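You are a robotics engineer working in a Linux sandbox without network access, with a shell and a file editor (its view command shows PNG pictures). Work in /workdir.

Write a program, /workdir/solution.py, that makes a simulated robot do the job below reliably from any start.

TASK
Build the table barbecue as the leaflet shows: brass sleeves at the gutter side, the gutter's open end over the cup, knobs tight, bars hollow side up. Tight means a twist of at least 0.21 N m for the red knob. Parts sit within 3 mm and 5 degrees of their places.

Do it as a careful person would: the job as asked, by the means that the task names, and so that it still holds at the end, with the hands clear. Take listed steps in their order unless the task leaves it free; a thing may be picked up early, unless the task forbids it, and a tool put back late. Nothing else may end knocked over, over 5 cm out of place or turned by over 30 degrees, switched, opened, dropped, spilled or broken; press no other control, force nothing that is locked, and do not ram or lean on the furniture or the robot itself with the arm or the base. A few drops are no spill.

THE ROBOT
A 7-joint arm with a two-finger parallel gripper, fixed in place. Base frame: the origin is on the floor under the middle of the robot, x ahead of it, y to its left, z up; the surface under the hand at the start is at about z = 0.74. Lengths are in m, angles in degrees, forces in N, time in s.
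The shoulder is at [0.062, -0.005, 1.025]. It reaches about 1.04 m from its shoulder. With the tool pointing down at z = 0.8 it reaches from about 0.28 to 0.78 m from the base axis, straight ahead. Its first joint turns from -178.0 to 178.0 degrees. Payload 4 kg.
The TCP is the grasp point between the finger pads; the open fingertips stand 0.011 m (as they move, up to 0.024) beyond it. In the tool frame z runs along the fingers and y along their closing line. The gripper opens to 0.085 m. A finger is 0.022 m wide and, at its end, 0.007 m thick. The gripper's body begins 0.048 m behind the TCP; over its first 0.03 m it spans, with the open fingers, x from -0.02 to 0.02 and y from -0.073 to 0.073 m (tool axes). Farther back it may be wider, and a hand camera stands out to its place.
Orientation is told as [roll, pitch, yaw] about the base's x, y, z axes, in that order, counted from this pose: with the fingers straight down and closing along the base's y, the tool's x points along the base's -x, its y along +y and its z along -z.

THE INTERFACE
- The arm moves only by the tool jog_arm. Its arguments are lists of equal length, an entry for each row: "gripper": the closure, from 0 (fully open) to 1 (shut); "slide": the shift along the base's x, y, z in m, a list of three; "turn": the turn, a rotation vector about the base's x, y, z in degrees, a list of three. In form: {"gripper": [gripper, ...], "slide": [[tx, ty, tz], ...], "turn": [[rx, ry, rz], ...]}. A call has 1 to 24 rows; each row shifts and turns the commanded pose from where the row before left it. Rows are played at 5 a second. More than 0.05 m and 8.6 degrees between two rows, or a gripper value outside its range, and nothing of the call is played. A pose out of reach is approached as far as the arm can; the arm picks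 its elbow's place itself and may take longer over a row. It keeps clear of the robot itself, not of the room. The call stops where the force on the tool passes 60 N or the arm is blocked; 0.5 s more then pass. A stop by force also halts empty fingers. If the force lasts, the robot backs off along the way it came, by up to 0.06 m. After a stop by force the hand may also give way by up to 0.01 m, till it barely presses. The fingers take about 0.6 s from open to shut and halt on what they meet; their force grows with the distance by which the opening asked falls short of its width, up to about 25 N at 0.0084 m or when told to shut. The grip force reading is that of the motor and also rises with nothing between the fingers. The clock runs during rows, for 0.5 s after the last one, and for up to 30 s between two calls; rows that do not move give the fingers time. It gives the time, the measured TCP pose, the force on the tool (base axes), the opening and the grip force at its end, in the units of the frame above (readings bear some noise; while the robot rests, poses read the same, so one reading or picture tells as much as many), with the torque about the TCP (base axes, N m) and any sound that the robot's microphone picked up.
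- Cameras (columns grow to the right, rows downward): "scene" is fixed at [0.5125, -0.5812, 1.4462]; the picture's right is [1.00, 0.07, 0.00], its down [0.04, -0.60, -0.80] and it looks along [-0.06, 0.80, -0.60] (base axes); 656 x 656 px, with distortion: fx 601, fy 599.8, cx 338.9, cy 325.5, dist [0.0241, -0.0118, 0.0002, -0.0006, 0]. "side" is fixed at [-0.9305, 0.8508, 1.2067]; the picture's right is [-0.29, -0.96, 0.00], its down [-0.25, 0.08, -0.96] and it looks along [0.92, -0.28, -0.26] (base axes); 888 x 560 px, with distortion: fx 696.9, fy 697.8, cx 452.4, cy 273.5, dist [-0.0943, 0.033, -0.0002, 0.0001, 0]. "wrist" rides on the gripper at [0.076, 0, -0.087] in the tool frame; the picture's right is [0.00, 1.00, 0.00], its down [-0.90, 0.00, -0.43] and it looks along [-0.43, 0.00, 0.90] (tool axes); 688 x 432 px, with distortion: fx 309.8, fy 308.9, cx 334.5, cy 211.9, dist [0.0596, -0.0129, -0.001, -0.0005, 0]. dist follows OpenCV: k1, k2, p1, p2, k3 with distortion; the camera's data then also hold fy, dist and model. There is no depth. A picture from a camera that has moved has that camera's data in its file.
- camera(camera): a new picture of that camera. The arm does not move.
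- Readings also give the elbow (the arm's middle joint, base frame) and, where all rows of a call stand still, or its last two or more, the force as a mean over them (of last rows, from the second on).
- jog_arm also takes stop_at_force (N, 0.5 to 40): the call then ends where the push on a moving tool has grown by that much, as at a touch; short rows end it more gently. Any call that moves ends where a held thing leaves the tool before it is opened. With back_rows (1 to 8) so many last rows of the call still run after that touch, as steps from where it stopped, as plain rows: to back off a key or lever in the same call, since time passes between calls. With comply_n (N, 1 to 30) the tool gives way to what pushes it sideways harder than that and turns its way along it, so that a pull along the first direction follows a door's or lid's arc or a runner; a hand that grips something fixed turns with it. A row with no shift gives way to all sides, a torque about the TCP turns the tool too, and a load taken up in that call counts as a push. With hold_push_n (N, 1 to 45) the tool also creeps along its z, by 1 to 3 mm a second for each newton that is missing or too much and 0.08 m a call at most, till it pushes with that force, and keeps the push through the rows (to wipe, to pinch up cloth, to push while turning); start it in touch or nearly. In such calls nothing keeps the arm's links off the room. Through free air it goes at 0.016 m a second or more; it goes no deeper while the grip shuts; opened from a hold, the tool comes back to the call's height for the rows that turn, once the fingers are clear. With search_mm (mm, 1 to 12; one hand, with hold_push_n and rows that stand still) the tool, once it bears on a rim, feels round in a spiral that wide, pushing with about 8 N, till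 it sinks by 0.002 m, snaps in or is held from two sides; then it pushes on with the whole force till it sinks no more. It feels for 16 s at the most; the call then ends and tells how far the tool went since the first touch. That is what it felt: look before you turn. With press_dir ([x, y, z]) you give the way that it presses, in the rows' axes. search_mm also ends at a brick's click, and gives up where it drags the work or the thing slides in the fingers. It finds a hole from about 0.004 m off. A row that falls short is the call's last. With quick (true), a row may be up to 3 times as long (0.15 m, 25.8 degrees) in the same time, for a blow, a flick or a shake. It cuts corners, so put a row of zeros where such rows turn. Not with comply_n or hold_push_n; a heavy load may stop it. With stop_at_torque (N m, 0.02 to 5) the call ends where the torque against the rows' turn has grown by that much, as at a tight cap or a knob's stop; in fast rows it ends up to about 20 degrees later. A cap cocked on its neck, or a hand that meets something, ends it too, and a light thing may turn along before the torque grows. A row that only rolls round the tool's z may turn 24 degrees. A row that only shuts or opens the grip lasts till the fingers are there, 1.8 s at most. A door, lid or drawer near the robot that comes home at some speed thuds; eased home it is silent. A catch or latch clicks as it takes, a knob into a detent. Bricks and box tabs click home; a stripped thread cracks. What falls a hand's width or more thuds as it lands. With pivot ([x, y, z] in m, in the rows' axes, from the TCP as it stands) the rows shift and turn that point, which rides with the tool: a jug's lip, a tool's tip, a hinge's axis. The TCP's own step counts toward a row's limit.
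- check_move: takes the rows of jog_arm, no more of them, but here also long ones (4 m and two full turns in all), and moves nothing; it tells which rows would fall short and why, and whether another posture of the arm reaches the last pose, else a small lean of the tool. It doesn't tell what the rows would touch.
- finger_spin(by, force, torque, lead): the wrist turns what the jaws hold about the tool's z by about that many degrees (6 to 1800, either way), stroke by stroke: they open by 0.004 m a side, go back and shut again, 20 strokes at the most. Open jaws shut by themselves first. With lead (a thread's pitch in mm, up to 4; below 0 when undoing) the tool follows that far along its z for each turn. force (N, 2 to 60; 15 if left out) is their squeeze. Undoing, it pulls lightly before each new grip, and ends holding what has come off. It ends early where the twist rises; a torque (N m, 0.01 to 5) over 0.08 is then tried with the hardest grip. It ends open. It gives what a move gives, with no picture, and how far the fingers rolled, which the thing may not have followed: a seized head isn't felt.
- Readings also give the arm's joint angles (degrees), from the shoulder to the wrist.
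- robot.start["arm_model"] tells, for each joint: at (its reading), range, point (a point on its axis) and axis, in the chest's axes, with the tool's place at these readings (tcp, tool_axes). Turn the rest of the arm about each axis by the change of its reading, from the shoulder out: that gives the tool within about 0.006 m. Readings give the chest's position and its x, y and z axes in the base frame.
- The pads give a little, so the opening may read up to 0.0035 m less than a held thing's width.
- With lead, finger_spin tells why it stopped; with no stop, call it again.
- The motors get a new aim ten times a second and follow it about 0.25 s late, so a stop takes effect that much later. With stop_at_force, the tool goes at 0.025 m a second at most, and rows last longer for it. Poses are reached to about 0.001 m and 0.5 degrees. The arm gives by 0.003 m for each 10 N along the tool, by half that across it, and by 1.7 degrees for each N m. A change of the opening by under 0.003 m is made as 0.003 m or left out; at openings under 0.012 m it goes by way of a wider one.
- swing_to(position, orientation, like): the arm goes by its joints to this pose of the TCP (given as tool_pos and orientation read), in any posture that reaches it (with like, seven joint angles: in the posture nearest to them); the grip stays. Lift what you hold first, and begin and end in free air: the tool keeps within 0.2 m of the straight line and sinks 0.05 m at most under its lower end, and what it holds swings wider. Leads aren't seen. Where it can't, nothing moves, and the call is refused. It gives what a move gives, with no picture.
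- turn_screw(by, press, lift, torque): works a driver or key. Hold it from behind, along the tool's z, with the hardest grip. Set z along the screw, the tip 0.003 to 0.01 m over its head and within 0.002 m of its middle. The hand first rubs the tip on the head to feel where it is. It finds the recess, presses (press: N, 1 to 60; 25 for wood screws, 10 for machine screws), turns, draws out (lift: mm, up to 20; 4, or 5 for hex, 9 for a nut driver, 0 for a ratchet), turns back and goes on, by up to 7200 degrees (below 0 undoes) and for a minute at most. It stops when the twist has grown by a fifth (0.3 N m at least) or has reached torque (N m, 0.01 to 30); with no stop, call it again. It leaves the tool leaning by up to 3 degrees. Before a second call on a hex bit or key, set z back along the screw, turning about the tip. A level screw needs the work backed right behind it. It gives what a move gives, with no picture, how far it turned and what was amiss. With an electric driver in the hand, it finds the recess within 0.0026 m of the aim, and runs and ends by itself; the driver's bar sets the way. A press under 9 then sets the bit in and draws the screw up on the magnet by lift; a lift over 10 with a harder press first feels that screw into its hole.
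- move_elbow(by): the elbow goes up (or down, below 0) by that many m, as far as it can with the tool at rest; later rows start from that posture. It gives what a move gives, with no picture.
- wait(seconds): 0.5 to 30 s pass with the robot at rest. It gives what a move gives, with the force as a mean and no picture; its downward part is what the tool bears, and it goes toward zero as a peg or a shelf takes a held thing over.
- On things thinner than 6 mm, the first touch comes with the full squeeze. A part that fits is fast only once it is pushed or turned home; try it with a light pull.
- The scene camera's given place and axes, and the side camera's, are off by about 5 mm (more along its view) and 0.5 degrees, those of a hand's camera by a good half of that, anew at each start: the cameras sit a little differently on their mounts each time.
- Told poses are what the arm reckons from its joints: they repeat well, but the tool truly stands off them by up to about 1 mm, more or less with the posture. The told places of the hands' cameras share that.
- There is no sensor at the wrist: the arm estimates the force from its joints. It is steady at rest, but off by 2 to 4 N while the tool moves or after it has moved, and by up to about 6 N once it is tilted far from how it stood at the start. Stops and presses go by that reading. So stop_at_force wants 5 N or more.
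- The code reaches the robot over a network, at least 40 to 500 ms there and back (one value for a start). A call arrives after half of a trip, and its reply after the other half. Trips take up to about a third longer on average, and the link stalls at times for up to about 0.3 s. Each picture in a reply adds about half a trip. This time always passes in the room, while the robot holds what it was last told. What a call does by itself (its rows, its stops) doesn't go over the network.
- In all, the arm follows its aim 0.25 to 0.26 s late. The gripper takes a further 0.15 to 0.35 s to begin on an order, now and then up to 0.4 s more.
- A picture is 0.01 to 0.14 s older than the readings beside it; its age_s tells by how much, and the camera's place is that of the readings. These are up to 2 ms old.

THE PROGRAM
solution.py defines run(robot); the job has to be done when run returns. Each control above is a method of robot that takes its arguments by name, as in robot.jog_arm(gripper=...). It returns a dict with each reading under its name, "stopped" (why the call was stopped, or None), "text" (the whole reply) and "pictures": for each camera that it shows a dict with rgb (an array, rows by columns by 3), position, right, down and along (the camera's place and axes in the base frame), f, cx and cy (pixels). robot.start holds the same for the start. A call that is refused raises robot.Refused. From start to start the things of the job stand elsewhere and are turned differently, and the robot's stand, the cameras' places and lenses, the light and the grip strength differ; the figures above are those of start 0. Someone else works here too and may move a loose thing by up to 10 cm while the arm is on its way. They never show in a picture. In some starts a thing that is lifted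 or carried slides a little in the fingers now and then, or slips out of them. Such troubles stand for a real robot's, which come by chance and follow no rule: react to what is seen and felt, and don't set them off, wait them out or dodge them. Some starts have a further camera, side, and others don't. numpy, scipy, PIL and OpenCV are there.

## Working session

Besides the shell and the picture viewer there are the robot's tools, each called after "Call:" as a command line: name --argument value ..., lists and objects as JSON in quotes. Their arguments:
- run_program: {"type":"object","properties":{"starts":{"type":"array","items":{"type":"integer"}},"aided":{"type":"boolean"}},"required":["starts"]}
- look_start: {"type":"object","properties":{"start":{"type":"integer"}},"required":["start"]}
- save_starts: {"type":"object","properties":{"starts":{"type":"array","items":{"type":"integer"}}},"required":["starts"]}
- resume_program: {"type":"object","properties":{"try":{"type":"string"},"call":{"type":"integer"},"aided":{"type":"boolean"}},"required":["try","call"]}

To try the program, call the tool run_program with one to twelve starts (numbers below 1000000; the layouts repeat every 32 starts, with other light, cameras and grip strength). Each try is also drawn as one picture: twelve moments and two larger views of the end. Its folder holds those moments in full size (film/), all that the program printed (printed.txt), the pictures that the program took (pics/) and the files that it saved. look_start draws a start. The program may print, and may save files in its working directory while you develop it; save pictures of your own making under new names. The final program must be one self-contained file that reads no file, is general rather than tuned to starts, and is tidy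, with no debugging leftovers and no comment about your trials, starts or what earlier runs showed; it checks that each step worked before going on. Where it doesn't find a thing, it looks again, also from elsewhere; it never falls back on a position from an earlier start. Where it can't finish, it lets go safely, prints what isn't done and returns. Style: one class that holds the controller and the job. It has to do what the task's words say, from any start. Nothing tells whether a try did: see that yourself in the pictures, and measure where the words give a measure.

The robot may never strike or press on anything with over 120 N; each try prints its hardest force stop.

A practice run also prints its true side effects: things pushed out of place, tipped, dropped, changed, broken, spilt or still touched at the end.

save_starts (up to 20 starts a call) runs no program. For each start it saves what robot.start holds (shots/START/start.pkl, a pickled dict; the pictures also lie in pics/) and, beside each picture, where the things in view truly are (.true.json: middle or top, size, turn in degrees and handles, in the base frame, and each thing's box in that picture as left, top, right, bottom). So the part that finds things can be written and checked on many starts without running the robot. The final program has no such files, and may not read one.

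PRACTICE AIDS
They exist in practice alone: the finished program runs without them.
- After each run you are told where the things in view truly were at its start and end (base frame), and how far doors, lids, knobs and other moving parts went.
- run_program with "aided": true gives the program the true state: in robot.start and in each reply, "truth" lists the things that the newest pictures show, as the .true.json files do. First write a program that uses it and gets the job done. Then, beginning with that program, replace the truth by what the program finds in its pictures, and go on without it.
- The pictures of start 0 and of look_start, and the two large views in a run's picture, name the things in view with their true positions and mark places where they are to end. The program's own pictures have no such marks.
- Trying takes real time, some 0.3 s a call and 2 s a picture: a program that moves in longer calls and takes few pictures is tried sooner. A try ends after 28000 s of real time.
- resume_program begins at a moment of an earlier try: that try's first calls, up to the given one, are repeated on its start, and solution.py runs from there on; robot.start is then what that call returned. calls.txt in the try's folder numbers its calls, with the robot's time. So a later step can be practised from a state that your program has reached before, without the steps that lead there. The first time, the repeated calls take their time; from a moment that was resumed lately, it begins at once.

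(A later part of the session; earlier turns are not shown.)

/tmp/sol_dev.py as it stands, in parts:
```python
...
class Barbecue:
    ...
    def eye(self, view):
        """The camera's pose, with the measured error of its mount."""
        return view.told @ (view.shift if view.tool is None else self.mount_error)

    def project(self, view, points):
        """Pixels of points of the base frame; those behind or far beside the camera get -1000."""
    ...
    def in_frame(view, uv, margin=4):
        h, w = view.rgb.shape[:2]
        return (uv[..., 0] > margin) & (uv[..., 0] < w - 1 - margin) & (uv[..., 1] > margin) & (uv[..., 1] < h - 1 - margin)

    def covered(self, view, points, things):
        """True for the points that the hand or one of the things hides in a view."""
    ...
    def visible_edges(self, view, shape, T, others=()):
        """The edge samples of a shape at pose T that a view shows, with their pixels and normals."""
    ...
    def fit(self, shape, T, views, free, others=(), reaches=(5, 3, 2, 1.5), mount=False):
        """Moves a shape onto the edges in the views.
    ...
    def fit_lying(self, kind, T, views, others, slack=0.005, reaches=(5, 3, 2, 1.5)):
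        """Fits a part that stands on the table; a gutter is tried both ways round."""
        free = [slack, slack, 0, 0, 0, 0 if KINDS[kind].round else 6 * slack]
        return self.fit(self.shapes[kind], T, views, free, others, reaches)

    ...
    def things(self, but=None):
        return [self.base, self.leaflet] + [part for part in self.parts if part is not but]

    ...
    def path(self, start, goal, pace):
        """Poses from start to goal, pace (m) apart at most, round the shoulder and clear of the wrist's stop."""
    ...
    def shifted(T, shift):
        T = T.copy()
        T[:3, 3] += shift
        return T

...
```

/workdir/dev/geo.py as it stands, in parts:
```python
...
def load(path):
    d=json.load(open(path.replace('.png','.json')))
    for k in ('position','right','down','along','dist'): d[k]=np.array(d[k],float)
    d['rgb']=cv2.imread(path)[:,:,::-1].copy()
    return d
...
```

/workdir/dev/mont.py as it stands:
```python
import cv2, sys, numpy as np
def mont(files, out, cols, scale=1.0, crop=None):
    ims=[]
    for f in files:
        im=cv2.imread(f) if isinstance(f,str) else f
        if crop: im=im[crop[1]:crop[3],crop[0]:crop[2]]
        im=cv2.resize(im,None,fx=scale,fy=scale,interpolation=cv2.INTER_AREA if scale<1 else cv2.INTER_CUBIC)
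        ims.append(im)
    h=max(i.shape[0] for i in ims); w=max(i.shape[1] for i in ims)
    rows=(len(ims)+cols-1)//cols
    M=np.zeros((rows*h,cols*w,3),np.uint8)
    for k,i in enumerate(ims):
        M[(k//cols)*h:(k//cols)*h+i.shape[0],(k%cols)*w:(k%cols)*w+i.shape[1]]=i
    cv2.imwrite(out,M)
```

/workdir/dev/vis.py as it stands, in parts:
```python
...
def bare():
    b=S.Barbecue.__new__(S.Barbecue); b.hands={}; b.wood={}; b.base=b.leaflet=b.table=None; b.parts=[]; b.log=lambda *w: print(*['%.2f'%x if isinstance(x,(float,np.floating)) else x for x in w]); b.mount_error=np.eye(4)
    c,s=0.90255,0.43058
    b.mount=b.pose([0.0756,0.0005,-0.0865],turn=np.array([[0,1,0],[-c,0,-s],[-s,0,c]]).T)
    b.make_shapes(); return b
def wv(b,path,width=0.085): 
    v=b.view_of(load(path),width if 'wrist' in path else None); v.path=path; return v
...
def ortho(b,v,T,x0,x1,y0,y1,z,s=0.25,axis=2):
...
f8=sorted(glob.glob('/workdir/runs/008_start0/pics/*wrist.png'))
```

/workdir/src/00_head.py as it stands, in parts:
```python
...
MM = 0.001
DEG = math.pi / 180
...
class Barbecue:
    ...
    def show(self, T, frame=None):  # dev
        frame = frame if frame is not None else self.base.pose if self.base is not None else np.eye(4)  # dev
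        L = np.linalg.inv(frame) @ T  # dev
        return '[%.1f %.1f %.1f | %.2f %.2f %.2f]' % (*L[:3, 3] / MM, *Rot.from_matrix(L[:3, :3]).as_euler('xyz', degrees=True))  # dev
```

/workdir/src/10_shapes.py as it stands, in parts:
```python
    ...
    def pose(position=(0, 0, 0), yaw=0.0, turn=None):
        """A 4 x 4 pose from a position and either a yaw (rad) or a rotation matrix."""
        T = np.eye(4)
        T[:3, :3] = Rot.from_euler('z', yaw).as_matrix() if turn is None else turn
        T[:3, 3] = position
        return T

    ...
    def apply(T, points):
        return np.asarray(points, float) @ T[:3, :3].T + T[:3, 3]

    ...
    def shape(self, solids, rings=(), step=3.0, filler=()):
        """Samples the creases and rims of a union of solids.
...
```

```bash
cd /workdir; grep -v "^ *[0-9.]*     " runs/011_start1/log.txt | tail -n +25 | cut -c1-170
```

```text
  35.0 STEP brick [-0.0 40.4 25.0 | 0.00 0.00 0.00] pitch 10.000 roll 0.000 [226.0 -135.8 0.0 | 0.00 -0.00 92.37]
  60.0   recheck brick 0.652 172 [-0.6 -1.6 -0.0 | 0.00 -0.00 -0.18]
  61.5   recheck brick 0.666 122 [0.1 -0.2 -0.0 | 0.00 0.00 0.04]
  66.2   down None [-0.1 -0.1 0.7 | -0.11 -0.20 0.04] [-0.1, -1.3, 0.0]
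  67.4   shut 55.200 44.200 [-0.4, -0.8, 0.3]
  67.4   held 0.710 102 [-0.1 -0.3 -1.2 | 0.05 -0.25 0.00] [1.99 0.09 0.21 4.92 4.14 1.02]
  68.7   lifted None 55.200 [1.0, -1.2, -6.2] [0.2, 0.13, 0.03]
  68.7   held 0.784 98 [0.2 0.2 0.8 | -0.03 0.66 -0.19] [1.99 0.09 0.19 4.92 3.89 0.96]
  75.0   carried None 55.200
  75.0   held 0.860 98 [-0.1 0.1 0.3 | -0.01 -0.36 0.15] [1.99 0.08 0.17 4.92 3.59 0.88]
  75.0   base 0.750 391 [-0.4 0.5 0.0 | -0.01 -0.00 -0.01] [0.46 0.04 0.07 0.48 0.47 0.43]
  78.6   held 0.892 99 [-0.1 -0.0 -0.0 | 0.00 -0.05 -0.00] [1.99 0.08 0.17 4.92 3.52 0.86]
  78.6   base 0.806 298 [-0.2 0.5 -0.5 | -0.01 -0.01 -0.01] [0.95 0.05 0.07 0.48 0.48 0.45]
  81.9   over [0.3 0.2 7.2 | 0.02 0.31 0.05] [1.8, 0.1, -5.3]
  83.1   set None [0.2 0.3 -0.6 | 0.02 0.11 -0.05] [1.8, -1.3, -2.8] [0.47, 0.22, -0.07]
  83.1   held 0.836 99 [-0.2 -0.1 0.2 | 0.01 -0.46 -0.13] [1.99 0.08 0.18 4.92 3.58 0.88]
  87.2   base 0.749 1149 [-0.4 0.1 -0.3 | -0.01 -0.01 -0.02] [0.07 0.04 0.08 0.47 0.44 0.34]
  87.2   placed 0.976 170 [1.0 -0.3 -0.4 | -0.02 -0.29 -0.19]
  87.2 STEP brick [-0.0 -40.4 25.0 | 0.00 0.00 0.00] pitch 10.000 roll 0.000 [333.4 -164.3 -0.0 | 0.00 -0.00 90.06]
  93.4   recheck brick 0.672 172 [0.0 -1.9 -0.0 | 0.00 -0.00 -0.90]
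  94.9   recheck brick 0.599 122 [0.1 0.3 -0.0 | -0.00 0.00 -0.11]
  97.4   down None [-0.8 -0.2 0.1 | 0.02 -0.10 -0.13] [0.1, -0.3, 0.1]
  98.5   shut 55.200 43.400 [-2.2, -0.1, 1.7]
  98.5   held 0.658 100 [-0.1 -0.3 -1.1 | 0.05 -0.34 0.11] [1.99 0.09 0.22 4.92 5.05 1.24]
 100.0   lifted None 55.200 [0.8, 0.0, -5.1] [0.08, 0.12, 0.04]
 100.0   held 0.778 100 [0.1 0.3 0.9 | -0.04 0.19 0.10] [1.99 0.08 0.18 4.92 3.85 0.95]
 107.1   carried None 55.200
 107.1   held 0.864 100 [0.0 -0.1 -0.0 | 0.01 0.35 -0.06] [1.99 0.08 0.17 4.92 3.55 0.86]
 107.1   base 0.727 327 [-0.4 0.2 0.4 | -0.01 -0.00 -0.00] [0.1  0.05 0.07 0.48 0.48 0.44]
 110.6   held 0.880 100 [-0.0 0.0 -0.1 | -0.00 0.03 -0.02] [1.99 0.08 0.17 4.92 3.55 0.86]
 110.6   base 0.600 268 [-0.5 0.2 0.1 | -0.01 -0.01 -0.00] [0.1  0.05 0.08 0.48 0.49 0.47]
 114.0   over [0.3 -0.4 7.1 | 0.02 -0.15 0.01] [1.1, -1.4, -5.2]
 115.1   set None [0.2 -0.1 -0.6 | 0.02 0.05 0.01] [1.7, -1.1, -5.2] [0.09, 0.23, 0.02]
 115.1   held 0.870 100 [-0.0 0.0 -0.1 | -0.00 0.01 0.02] [1.99 0.08 0.17 4.92 3.6  0.87]
 119.1   base 0.727 977 [-0.1 0.1 0.1 | 0.01 -0.02 -0.03] [0.09 0.04 0.08 0.47 0.44 0.37]
 119.1   placed 0.970 170 [0.8 -0.8 -0.4 | 0.01 0.49 0.02]
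 119.1 STEP cup [131.6 -120.0 9.0 | 0.00 0.00 0.00] pitch 10.000 roll 0.000 [339.3 64.3 -0.0 | -0.00 0.00 60.00]
 124.5   recheck cup 0.796 130 [-1.6 -0.0 0.0 | 0.00 -0.00 0.00]
 126.0   recheck cup 0.713 162 [0.6 -0.5 0.0 | -0.00 0.00 -0.00]
 131.3   down None [-0.3 -0.3 -1.0 | 0.01 0.20 -0.08] [1.6, -1.6, -0.4]
 132.5   shut 34.100 42.300 [1.4, -1.4, -0.2]
 132.5   held 0.716 154 [1.6 -0.1 0.2 | 0.01 0.10 0.00] [0.19 0.09 0.24 3.42 4.59 0.  ]
 133.8   lifted None 34.100 [1.1, -1.8, -0.8] [0.36, 0.16, 0.06]
 133.8   held 0.678 154 [-0.0 -0.0 -0.1 | 0.01 -0.04 -0.00] [0.23 0.11 0.26 3.6  5.14 0.  ]
 139.3   carried None 34.100
 139.3   held 0.876 155 [0.2 0.0 0.4 | 0.10 0.02 0.00] [0.18 0.09 0.21 3.21 4.56 0.  ]
 139.3   base 0.603 430 [1.0 0.8 0.5 | -0.00 -0.00 -0.01] [0.06 0.05 0.17 0.48 0.49 0.43]
 142.8   held 0.888 155 [-0.0 -0.0 0.0 | -0.02 0.08 -0.00] [0.17 0.09 0.2  3.12 4.35 0.  ]
 142.8   base 0.594 393 [1.2 1.1 0.4 | -0.00 -0.00 -0.01] [0.06 0.06 0.14 0.47 0.49 0.44]
 146.3   over [0.0 0.2 9.8 | 0.40 0.16 0.34] [0.1, -0.9, -1.5]
 147.7   set None [0.8 -0.1 0.2 | 0.30 -0.04 0.33] [3.1, 1.1, 0.4] [0.21, 0.13, 0.25]
 147.7   held 0.819 154 [0.1 0.0 -0.0 | 0.03 -0.09 0.00] [0.23 0.1  0.22 3.33 5.57 0.  ]
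 151.6   base 0.691 615 [1.1 1.0 0.5 | -0.00 -0.00 -0.02] [0.07 0.06 0.17 0.49 0.49 0.43]
 151.6   placed 0.903 105 [-0.4 0.2 -0.1 | 0.02 0.08 0.02]
 151.6 STEP gutter [0.0 -116.0 55.0 | 0.00 0.00 0.00] pitch 10.000 roll 0.000 [2.2 -175.9 0.0 | -0.00 0.00 0.06]
 156.2   recheck gutter 0.714 510 [1.0 -0.4 0.0 | -0.00 -0.00 -0.24]
 158.2   recheck gutter 0.739 392 [0.1 0.5 0.0 | 0.00 0.00 0.02]
 163.0   down None [-1.4 0.7 -1.4 | -0.06 -0.10 -0.24] [1.2, 0.6, -1.5]
 164.2   shut 25.900 43.900 [1.4, 1.3, -1.0]
 164.2   held 0.801 318 [-0.0 0.0 1.3 | -0.08 -0.65 -0.19] [1.99 0.07 0.3  3.79 6.59 0.69]
 165.5   lifted None 25.900 [1.7, 0.3, -1.8] [0.01, 0.13, -0.16]
 165.5   held 0.826 324 [-0.2 -0.1 -0.2 | -0.04 -0.80 0.00] [1.99 0.07 0.31 3.66 6.14 0.68]
 168.3   carried None 25.900
 168.3   held 0.743 323 [-0.0 0.0 0.1 | -0.04 0.06 -0.02] [1.99 0.07 0.31 3.71 6.61 0.73]
 168.3   base 0.747 435 [-0.4 0.4 -1.5 | -0.01 0.01 -0.01] [0.24 0.08 0.16 0.5  0.48 0.4 ]
 172.1   held 0.721 322 [0.0 -0.0 0.1 | 0.02 0.22 -0.03] [1.99 0.07 0.31 3.76 6.81 0.75]
 172.1   base 0.800 363 [-0.4 0.5 -1.6 | -0.01 0.00 -0.00] [0.43 0.07 0.14 0.5  0.48 0.41]
 175.6   over [-0.1 -0.3 8.3 | -0.24 0.01 0.13] [1.6, -1.0, -1.8]
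 176.9   set None [-0.0 0.5 -0.7 | -0.24 0.01 0.13] [1.3, 0.5, -2.1] [-0.08, 0.11, 0.09]
 176.9   held 0.717 318 [0.0 0.0 -0.0 | 0.04 0.37 -0.04] [1.99 0.07 0.32 3.82 7.29 0.78]
 180.9   base 0.594 954 [0.4 0.7 -0.3 | -0.00 0.01 -0.01] [0.13 0.07 0.11 0.47 0.46 0.38]
 180.9   placed 0.783 492 [1.4 -1.2 -0.6 | -0.79 -0.52 0.01]
 180.9 STEP brass sleeve [-135.0 -80.0 50.0 | 0.00 0.00 0.00] pitch 10.000 roll 0.000 [-162.0 -219.0 -0.0 | 0.00 -0.00 120.00]
 186.8   recheck brass sleeve 0.881 84 [1.5 -1.0 0.0 | -0.00 -0.00 -0.00]
 188.8   recheck brass sleeve 0.791 114 [-0.0 0.3 -0.0 | -0.00 0.00 -0.00]
 193.9   down None [-0.2 -2.4 -0.9 | 0.08 0.00 0.12] [1.0, -0.3, 0.7]
 195.3   shut 19.200 43.100 [0.7, -0.5, 0.5]
 195.3   held 0.850 72 [0.9 -0.1 -0.1 | -0.01 -0.18 -0.00] [0.27 0.12 0.5  4.58 8.3  0.  ]
 196.6   lifted None 19.200 [0.8, -1.0, -1.0] [0.21, 0.11, 0.0]
 196.6   held 0.758 73 [-0.1 0.0 -0.1 | -0.01 -0.03 0.00] [0.26 0.12 0.54 4.54 7.88 0.  ]
 200.2   carried None 19.200
 200.2   held 0.731 73 [-0.0 0.0 -0.0 | 0.01 0.08 0.00] [0.28 0.13 0.52 4.6  8.39 0.  ]
 200.2   base 0.747 719 [-0.0 -1.2 -0.2 | 0.00 -0.00 -0.01] [0.08 0.05 0.17 0.49 0.48 0.39]
 203.7   held 0.712 72 [0.1 -0.0 0.1 | -0.00 -0.08 -0.00] [0.31 0.13 0.53 4.61 8.84 0.  ]
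 203.7   base 0.797 650 [-0.1 -0.9 -0.1 | 0.00 -0.00 -0.00] [0.07 0.06 0.17 0.49 0.49 0.4 ]
 207.1   over [0.1 0.5 51.7 | -0.31 -0.01 0.23] [1.1, 0.7, -0.9]
 211.2   set None [1.0 -0.6 0.2 | -0.31 -0.21 0.13] [3.4, 0.1, 2.9] [0.07, 0.13, 0.22]
 211.2   held 0.655 74 [-0.1 0.1 -0.1 | 0.03 0.28 0.00] [ 0.31  0.13  0.6   4.6  10.16  0.  ]
 215.6   base 0.736 832 [0.4 -0.9 -0.3 | 0.00 -0.00 -0.01] [0.09 0.05 0.16 0.49 0.48 0.38]
 215.6   placed 0.790 70 [-0.1 0.7 0.7 | 0.11 0.19 0.01]
 215.6 STEP brass sleeve [135.0 -80.0 50.0 | 0.00 0.00 0.00] pitch 10.000 roll 0.000 [-127.7 -266.0 0.0 | -0.00 -0.00 -150.00]
 220.5   recheck brass sleeve 0.825 84 [2.3 -0.1 0.0 | 0.00 -0.00 -0.00]
 222.0   recheck brass sleeve 0.831 115 [0.2 -0.2 0.0 | -0.00 -0.00 0.00]
 227.0   down None [2.4 -0.3 -0.2 | 0.17 0.00 -0.38] [-0.6, -0.5, 1.2]
 228.3   shut 19.700 37.200 [-0.5, -0.5, 1.5]
 228.3   held 0.678 85 [-0.1 -0.1 0.2 | 0.01 0.23 0.00] [ 0.36  0.12  0.56  4.53 10.29  0.  ]
 229.8   lifted None 19.700 [0.1, 0.6, -0.7] [-0.11, 0.01, -0.01]
 229.8   held 0.719 85 [0.1 0.0 0.1 | 0.01 0.01 0.00] [0.27 0.12 0.52 4.51 8.18 0.  ]
 235.4   carried None 19.200
 235.4   held 0.829 71 [-2.4 -0.0 0.9 | -0.03 -0.43 -0.00] [0.32 0.13 0.5  4.6  8.49 0.  ]
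 235.4   base 0.601 799 [1.0 0.7 -0.5 | 0.00 -0.01 -0.02] [0.07 0.06 0.19 0.5  0.49 0.4 ]
 239.0   held 0.751 71 [0.2 -0.1 0.2 | -0.03 -0.26 -0.00] [0.33 0.14 0.53 4.61 8.68 0.  ]
 239.0   base 0.565 731 [0.4 0.4 -1.5 | 0.00 -0.00 -0.02] [0.09 0.07 0.19 0.5  0.49 0.43]
 242.3   over [-0.3 -0.1 51.7 | -0.35 0.16 -0.35] [0.2, -1.7, -1.4]
 246.5   set None [0.7 0.1 0.9 | -0.25 -0.04 -0.33] [1.5, -0.1, 5.7] [0.22, -0.11, 0.29]
 246.5   held 0.593 71 [0.4 0.1 0.4 | 0.00 -0.10 -0.00] [0.34 0.14 0.66 4.64 9.2  0.  ]
 251.6   base 0.696 931 [1.0 1.3 0.6 | -0.00 -0.01 -0.03] [0.07 0.05 0.16 0.49 0.48 0.39]
 251.6   placed 0.685 73 [-1.5 0.5 -0.6 | 0.07 0.23 0.03]
 251.6 STEP black sleeve [-135.0 80.0 50.0 | 0.00 0.00 0.00] pitch 10.000 roll 0.000 [160.1 -185.2 0.0 | -0.00 0.00 60.00]
 254.4   recheck black sleeve 0.876 84 [1.0 1.1 -0.0 | -0.00 0.00 0.00]
 256.4   recheck black sleeve 0.918 126 [-0.2 -0.1 -0.0 | 0.00 0.00 0.00]
 261.6   down None [-1.8 -1.2 -0.9 | -0.07 -0.10 -0.18] [1.2, 0.9, -1.1]
 262.7   shut 19.200 42.000 [1.1, 0.4, -0.8]
 262.7   held 0.818 81 [1.6 -0.0 0.1 | 0.07 -0.11 0.00] [0.22 0.11 0.45 3.69 5.69 0.  ]
 264.0   lifted None 19.200 [0.4, -1.3, -1.3] [0.17, -0.06, 0.16]
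 264.0   held 0.825 81 [-0.0 0.0 -0.1 | 0.01 -0.06 -0.00] [0.22 0.11 0.45 3.69 5.78 0.  ]
 271.5   carried None 19.200
 271.5   held 0.830 81 [0.0 -0.1 -0.1 | 0.01 -0.24 -0.00] [0.23 0.11 0.47 3.71 5.69 0.  ]
 271.5   base 0.827 666 [0.1 -1.1 -0.3 | 0.01 0.00 0.01] [0.11 0.07 0.14 0.48 0.45 0.4 ]
 275.0   held 0.824 81 [-0.0 0.0 -0.0 | -0.04 0.02 0.00] [0.23 0.11 0.46 3.75 5.66 0.  ]
 275.0   base 0.823 606 [-0.5 -1.0 -0.4 | 0.01 0.01 0.01] [0.11 0.07 0.15 0.49 0.45 0.4 ]
 278.6   over [-0.5 0.3 61.2 | 0.15 0.21 -0.11] [0.6, -1.9, -1.4]
 283.3   set None [0.3 -0.3 0.2 | 0.05 -0.19 -0.13] [0.5, 0.8, 2.7] [0.18, 0.04, 0.1]
 283.3   held 0.688 81 [0.1 0.0 -0.1 | -0.02 -0.13 -0.00] [0.24 0.1  0.57 3.72 5.9  0.  ]
 287.7   base 0.815 1071 [-0.5 -0.7 -0.3 | 0.00 -0.00 -0.00] [0.07 0.07 0.11 0.47 0.44 0.38]
 287.7   placed 0.751 69 [-0.8 0.3 0.3 | 0.18 0.08 0.01]
 287.7 STEP black sleeve [135.0 80.0 50.0 | 0.00 0.00 0.00] pitch 10.000 roll 0.000 [101.5 -220.5 0.0 | -0.00 0.00 120.00]
 292.9   recheck black sleeve 0.920 84 [1.3 0.4 -0.0 | -0.00 0.00 0.00]
 295.0   recheck black sleeve 0.954 126 [0.4 0.2 -0.0 | -0.00 0.00 0.00]
 300.6   down None [-0.3 -2.3 1.4 | -0.02 0.10 0.12] [-0.1, -1.0, 0.9]
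 301.8   shut 20.900 44.000 [0.3, -1.1, 1.2]
 301.8   held 0.572 126 [0.9 0.1 -0.3 | -0.01 0.17 -0.01] [0.41 0.12 0.47 4.06 9.44 0.  ]
 303.9   lifted None 20.400 [0.5, -0.9, -1.2] [0.07, 0.11, -0.02]
 303.9   held 0.710 104 [0.0 -0.0 0.0 | -0.01 -0.08 0.00] [0.23 0.12 0.43 3.75 5.71 0.  ]
 310.2   carried None 20.400
 310.2   held 0.595 89 [0.2 -0.0 0.2 | 0.00 -0.09 -0.00] [0.28 0.14 0.49 4.17 7.35 0.  ]
 310.2   base 0.764 651 [-0.6 1.1 0.7 | 0.00 0.02 -0.01] [0.11 0.07 0.14 0.48 0.45 0.41]
 313.7   held 0.624 89 [0.0 -0.0 0.0 | -0.06 -0.00 0.00] [0.28 0.14 0.49 4.22 7.27 0.  ]
 313.7   base 0.772 567 [-0.4 1.1 0.1 | -0.00 0.01 -0.01] [0.11 0.08 0.17 0.49 0.46 0.42]
 317.1   over [0.4 -0.4 61.0 | 0.02 -0.11 -0.10] [1.1, 0.4, -1.1]
 321.9   set None [0.6 -0.2 -0.2 | 0.12 -0.11 -0.08] [-1.0, -2.7, 2.8] [0.37, -0.06, 0.23]
 321.9   held 0.624 105 [0.0 -0.1 -0.2 | 0.10 -0.02 0.00] [0.28 0.1  0.53 3.99 7.28 0.  ]
 326.3   base 0.745 1014 [-0.4 1.1 -0.0 | -0.01 0.00 -0.02] [0.08 0.07 0.12 0.47 0.45 0.39]
 326.3   placed 0.725 72 [-1.0 -0.3 -0.1 | -0.01 0.16 0.02]
 326.3 STEP rail [0.0 80.0 82.0 | 0.00 0.00 0.00] pitch 10.000 roll 0.000 [504.8 -154.0 -0.0 | 0.00 -0.00 57.90]
 332.5   recheck rail 0.803 361 [1.6 -0.2 0.0 | -0.00 -0.00 0.01]
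 334.2   recheck rail 0.872 230 [-0.2 -0.2 0.0 | -0.00 0.00 -0.01]
 338.4   down None [-2.0 -0.6 2.1 | -0.08 -0.10 -0.09] [0.2, -0.7, 0.2]
 339.6   shut 18.000 43.500 [1.0, 0.1, -0.2]
 339.6   held 0.826 198 [1.7 -0.1 0.4 | -0.01 -0.10 -0.24] [0.08 0.08 0.17 4.59 2.91 0.94]
 340.9   lifted None 18.000 [0.5, 0.0, -2.1] [-0.08, -0.05, 0.07]
 340.9   held 0.838 198 [0.0 0.0 0.0 | 0.01 0.07 -0.08] [0.08 0.08 0.17 4.56 2.9  0.93]
 350.2   carried None 18.000
 350.2   held 0.822 198 [0.1 0.0 0.2 | 0.01 -0.19 0.01] [0.08 0.08 0.18 4.56 3.13 0.94]
 350.2   base 0.819 515 [-0.1 1.1 0.6 | -0.01 -0.01 0.00] [0.1  0.08 0.12 0.49 0.46 0.41]
 354.0   held 0.824 198 [0.0 -0.0 0.0 | 0.01 -0.04 0.01] [0.08 0.08 0.17 4.59 3.1  0.94]
 354.0   base 0.823 433 [-0.3 1.2 0.7 | -0.02 -0.01 -0.01] [0.11 0.11 0.14 0.48 0.46 0.43]
 357.6   over [-0.4 -0.1 28.5 | 0.14 -0.05 0.20] [0.6, -0.5, -2.5]
 360.2   set None [-0.1 0.3 0.1 | 0.14 -0.15 0.20] [0.6, 0.2, -0.1] [-0.16, -0.01, 0.1]
 360.2   held 0.830 198 [-0.0 0.0 -0.0 | 0.00 -0.05 -0.05] [0.09 0.08 0.18 4.6  3.18 0.94]
 364.2   base 0.683 842 [-0.8 0.2 -0.7 | -0.01 -0.01 -0.02] [0.11 0.07 0.13 0.49 0.47 0.4 ]
 364.2   placed 0.816 349 [-1.0 0.2 0.2 | 0.01 0.06 -0.21]
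 364.2 STEP rail [-0.0 -80.0 72.0 | 0.00 0.00 0.00] pitch 10.000 roll 0.000 [393.5 -125.3 -0.0 | 0.00 -0.00 90.22]
 371.3   recheck rail 0.922 365 [0.1 0.1 0.0 | 0.00 0.00 -0.26]
 373.4   recheck rail 0.845 238 [-0.3 -0.4 0.0 | -0.00 0.00 -0.03]
 378.1   down None [-1.4 -0.8 1.2 | -0.09 -0.10 -0.05] [0.6, 0.2, 0.4]
 379.3   shut 18.000 43.800 [1.7, 0.1, -0.3]
 379.3   held 0.862 198 [1.9 -0.1 0.5 | 0.02 -0.08 -0.18] [0.08 0.08 0.17 4.55 2.82 0.91]
 380.6   lifted None 18.000 [0.4, -1.1, -2.1] [0.07, 0.01, 0.04]
 380.6   held 0.866 198 [0.0 0.0 0.0 | -0.00 0.02 -0.06] [0.08 0.08 0.17 4.56 2.86 0.93]
 387.8   carried None 18.000
 387.8   held 0.791 198 [0.1 0.0 0.3 | -0.00 -0.21 -0.03] [0.11 0.08 0.21 4.6  3.2  0.97]
 387.8   base 0.691 371 [-0.5 -1.4 1.6 | 0.01 0.01 -0.01] [0.14 0.11 0.17 0.49 0.47 0.44]
 391.5   held 0.799 198 [0.0 -0.0 0.0 | 0.02 -0.03 -0.03] [0.11 0.08 0.2  4.58 3.16 0.94]
 391.5   base 0.682 350 [-0.3 -1.3 1.5 | 0.01 0.01 -0.01] [0.13 0.12 0.17 0.49 0.48 0.44]
 395.0   over [-0.7 -0.2 28.8 | -0.18 -0.31 -0.14] [0.7, 0.1, -2.3]
 397.6   set None [1.5 1.5 -0.1 | 0.12 -0.21 0.11] [4.6, 0.6, -1.5] [0.12, 0.09, 0.27]
 397.6   held 0.779 198 [0.1 0.0 0.1 | 0.04 -0.24 -0.08] [0.12 0.08 0.22 4.6  3.21 1.03]
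 402.0   base 0.575 863 [0.5 -0.2 0.3 | 0.00 0.00 -0.01] [0.15 0.08 0.14 0.49 0.47 0.41]
 402.0   placed 0.752 354 [-0.6 -0.3 -0.6 | 0.02 0.04 0.04]
```

```bash
cd /workdir && ls runs/011_start1/film | head -20; tail -3 runs/011_start1/calls.txt; python3 -c "
import sys; sys.path.insert(0,'dev')
from mont import mont
import glob,cv2
f=sorted(glob.glob('runs/011_start1/pics/*wrist.png'))
print(len(f))
R=lambda i: cv2.rotate(cv2.imread(f[i]),cv2.ROTATE_180)
mont([R(i) for i in (11+3*8+5,11+3*8+7+1,11+4*8+5,11+8*8+6)],'v/a.png',2,1.0)
"
```

```text
00_0s.png
01_25s.png
02_57s.png
03_80s.png
04_99s.png
05_126s.png
06_149s.png
07_189s.png
08_223s.png
09_277s.png
10_333s.png
11_402s.png
323 400.5 s jog_arm
324 402.0 s jog_arm
325 402.0 s camera
92
```

View /workdir/v/a.png

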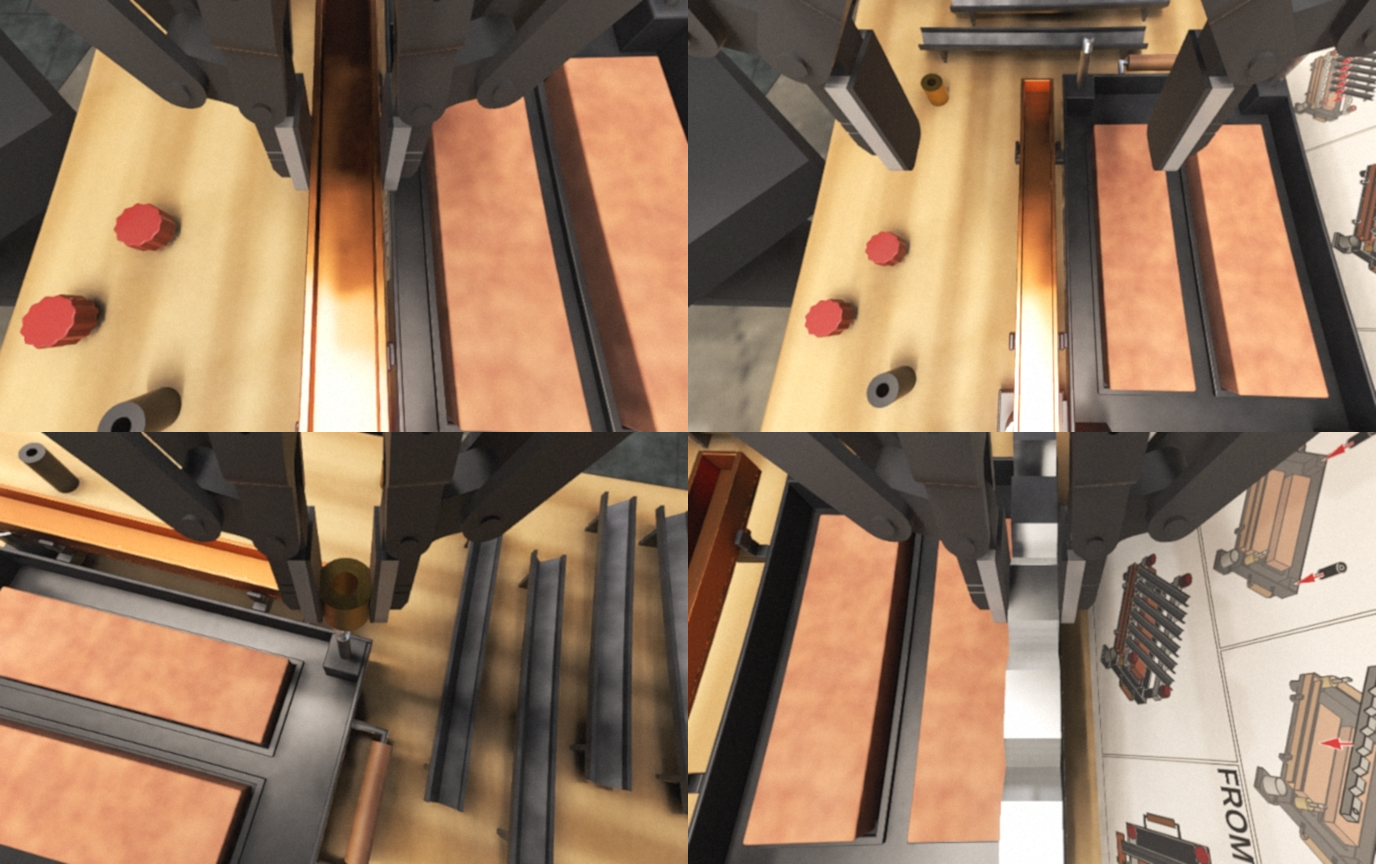

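```bash
cd /workdir && cat > dev/g1.py <<'EOF'
from c1 import *
st=pickle.load(open('/workdir/runs/011_start1/state9.pkl','rb'))
b=bare(); b.__dict__.update(st)
f=sorted(glob.glob('/workdir/runs/011_start1/pics/*wrist.png'))
print([x[-13:-10] for x in f[44:]])
def W(i): return wv(b,f[i],0.085)
n=len(f)
# pictures taken with open fingers after each placing
ids=[i for i in range(44,n) if 1]
g=[p for p in b.parts if p.kind=='gutter'][0]
V=[]
for i in ids:
    v=wv(b,f[i],0.085); e=b.visible_edges(v,b.shapes['gutter'],g.pose,b.things(but=g))
    if len(e.uv)>250: V.append(wv(b,f[i],0.03 if 0 else 0.085))
print(len(V))
for dz in (0,-.005):
    r=b.fit(b.shapes['gutter'],b.shifted(g.pose,[0,0,dz]),V,[.003,.003,.005,.03,.03,.02],b.things(but=g),(6,4,3,2,1.5)); print(r.share,b.show(r.pose))
ims=[]
for v in V:
    e=b.apply(np.linalg.inv(b.base.pose),b.eye(v)[:3,3]); 
    if e[1]<-0.16: print(v.path,e); ims.append(ortho(b,v,b.base.pose,-150,160,0,90,-130,0.3,axis=1))
mont(ims[:3],'/workdir/v/a.png',1)
EOF
cd dev && python3 g1.py
```

```text
['168', '171', '178', '180', '183', '188', '195', '199', '201', '203', '211', '213', '216', '221', '227', '232', '234', '236', '244', '246', '249', '254', '261', '265', '268', '270', '277', '279', '282', '287', '293', '297', '300', '302', '308', '310', '314', '319', '325', '329', '332', '334', '341', '343', '346', '352', '358', '362']
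10
0.4311308763583009 [-0.2 -115.6 53.2 | -0.64 -0.13 0.19]
0.47496657413156895 [-1.4 -117.0 48.5 | -1.66 0.15 0.04]Traceback (most recent call last):
  File "/workdir/dev/g1.py", line 22, in <module>
    mont(ims[:3],'/workdir/v/a.png',1)
    ~~~~^^^^^^^^^^^^^^^^^^^^^^^^^^^^^^
  File "/workdir/dev/mont.py", line 9, in mont
    h=max(i.shape[0] for i in ims); w=max(i.shape[1] for i in ims)
ValueError: max() iterable argument is empty
```

View /workdir/v/a.png

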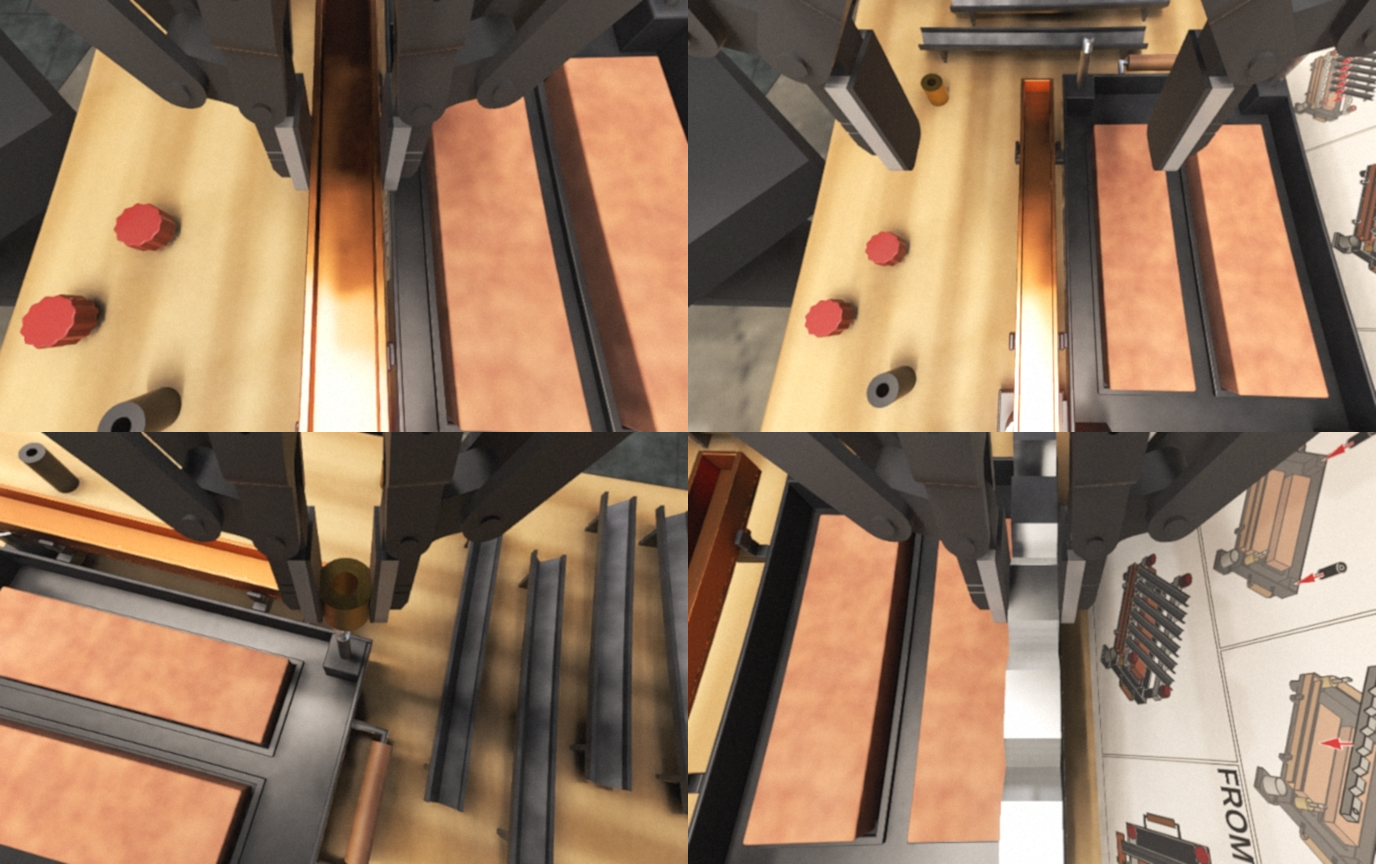

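```bash
cd /workdir && cat > dev/g2.py <<'EOF'
from c1 import *
b=bare(); T,b.mount_error=pickle.load(open('/workdir/v/cal1.pkl','rb'))
V=[wv(b,f) for f in f4[1:]+f5+f8[1:7]]
ims=[]
for x in (-70,70):
    P=b.apply(T,[x*MM,-.116,.05])
    vs=[v for v in V if b.in_frame(v,b.project(v,P[None]),30)[0] and not b.covered(v,P[None],[])[0]]
    def sc(v):
        e=b.apply(np.linalg.inv(T),b.eye(v)[:3,3])-[x*MM,-.116,.05]; return abs(e[0])/np.linalg.norm(e)**2,e
    vs.sort(key=lambda v:-sc(v)[0])
    for v in vs[:2]:
        e=sc(v)[1]; print(v.path,e.round(3))
        ims.append(ortho(b,v,T,-145,-85,30,75,x+4.8*np.sign(e[0]),0.17,axis=0))
mont(ims,'/workdir/v/b.png',4)
im=cv2.imread('/workdir/runs/011_start1/film.png'); print(im.shape); cv2.imwrite('/workdir/v/a.png',im[im.shape[0]//2:])
EOF
cd dev && python3 g2.py
```

```text
/workdir/runs/005_start0/pics/103_wrist.png [0.252 0.001 0.199]
/workdir/runs/004_start0/pics/033_wrist.png [ 0.174 -0.177  0.118]
/workdir/runs/004_start0/pics/024_wrist.png [-0.085 -0.07   0.15 ]
/workdir/runs/005_start0/pics/089_wrist.png [-0.158  0.007  0.201]
(1000, 1280, 3)
```

View /workdir/v/b.png

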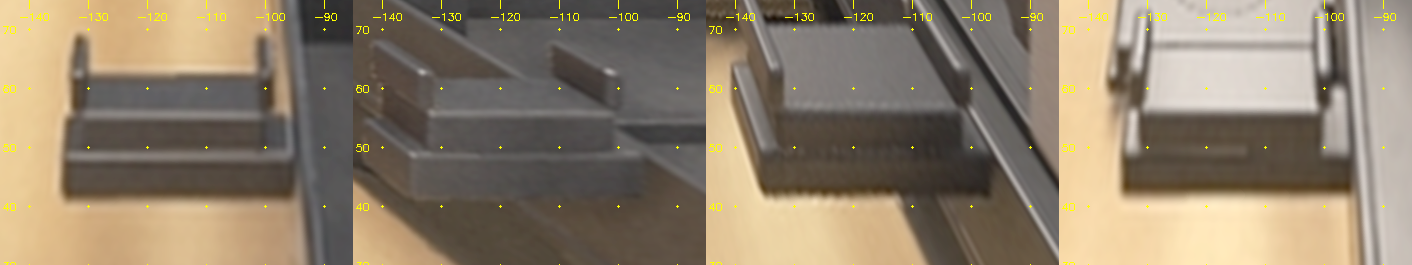

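View /workdir/v/a.png

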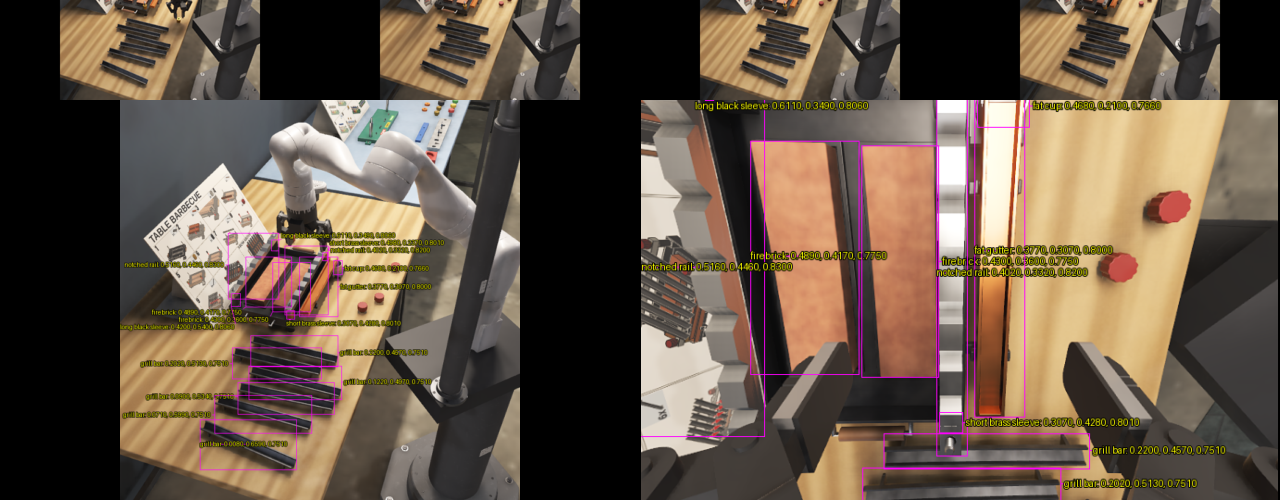

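```bash
cd /workdir && cat > dev/g3.py <<'EOF'
from c1 import *
b=bare(); T,b.mount_error=pickle.load(open('/workdir/v/cal1.pkl','rb'))
V=[wv(b,f) for f in f4[1:]+f5+f8[1:7]]
G=b.pose([.304,.382,.74],-45*DEG)
vs=[v for v in V if b.in_frame(v,b.project(v,G[None,:3,3]),30)[0] and not b.covered(v,G[None,:3,3],[])[0]]
G=b.fit_lying('gutter',G,vs,[]).pose
def sc(v):
    e=b.apply(np.linalg.inv(G),b.eye(v)[:3,3]); return abs(e[1])/np.linalg.norm(e)**2,e
vs.sort(key=lambda v:-sc(v)[0]); ims=[]
for v in vs[:2]:
    e=sc(v)[1]; print(v.path,e.round(3)); ims.append(ortho(b,v,G,-135,135,-10,30,13*np.sign(e[1]),0.2,axis=1))
st=pickle.load(open('/workdir/runs/011_start1/state9.pkl','rb')); b.__dict__.update(st)
f=sorted(glob.glob('/workdir/runs/011_start1/pics/*wrist.png'))
G=b.base.pose@b.pose([0,-.116,0]); V=[wv(b,x) for x in f[43:]]
P=b.apply(G,[[0.07,0,.05]]); 
vs=[v for v in V if b.in_frame(v,b.project(v,P),10)[0] and not b.covered(v,P,[])[0]]
vs.sort(key=lambda v:sc(v)[1][1]/np.linalg.norm(sc(v)[1])**2)
for v in vs[:1]+vs[-1:]:
    e=sc(v)[1]; print(v.path,e.round(3)); ims.append(ortho(b,v,G,-135,135,35,80,13*np.sign(e[1]),0.2,axis=1))
mont(ims,'/workdir/v/b.png',1)
EOF
cd dev && python3 g3.py
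```

```text
/workdir/runs/004_start0/pics/031_wrist.png [ 0.04  -0.077  0.168]
/workdir/runs/005_start0/pics/096_wrist.png [0.046 0.177 0.239]
/workdir/runs/011_start1/pics/268_wrist.png [ 0.069 -0.06   0.236]
/workdir/runs/011_start1/pics/227_wrist.png [0.148 0.096 0.17 ]
```

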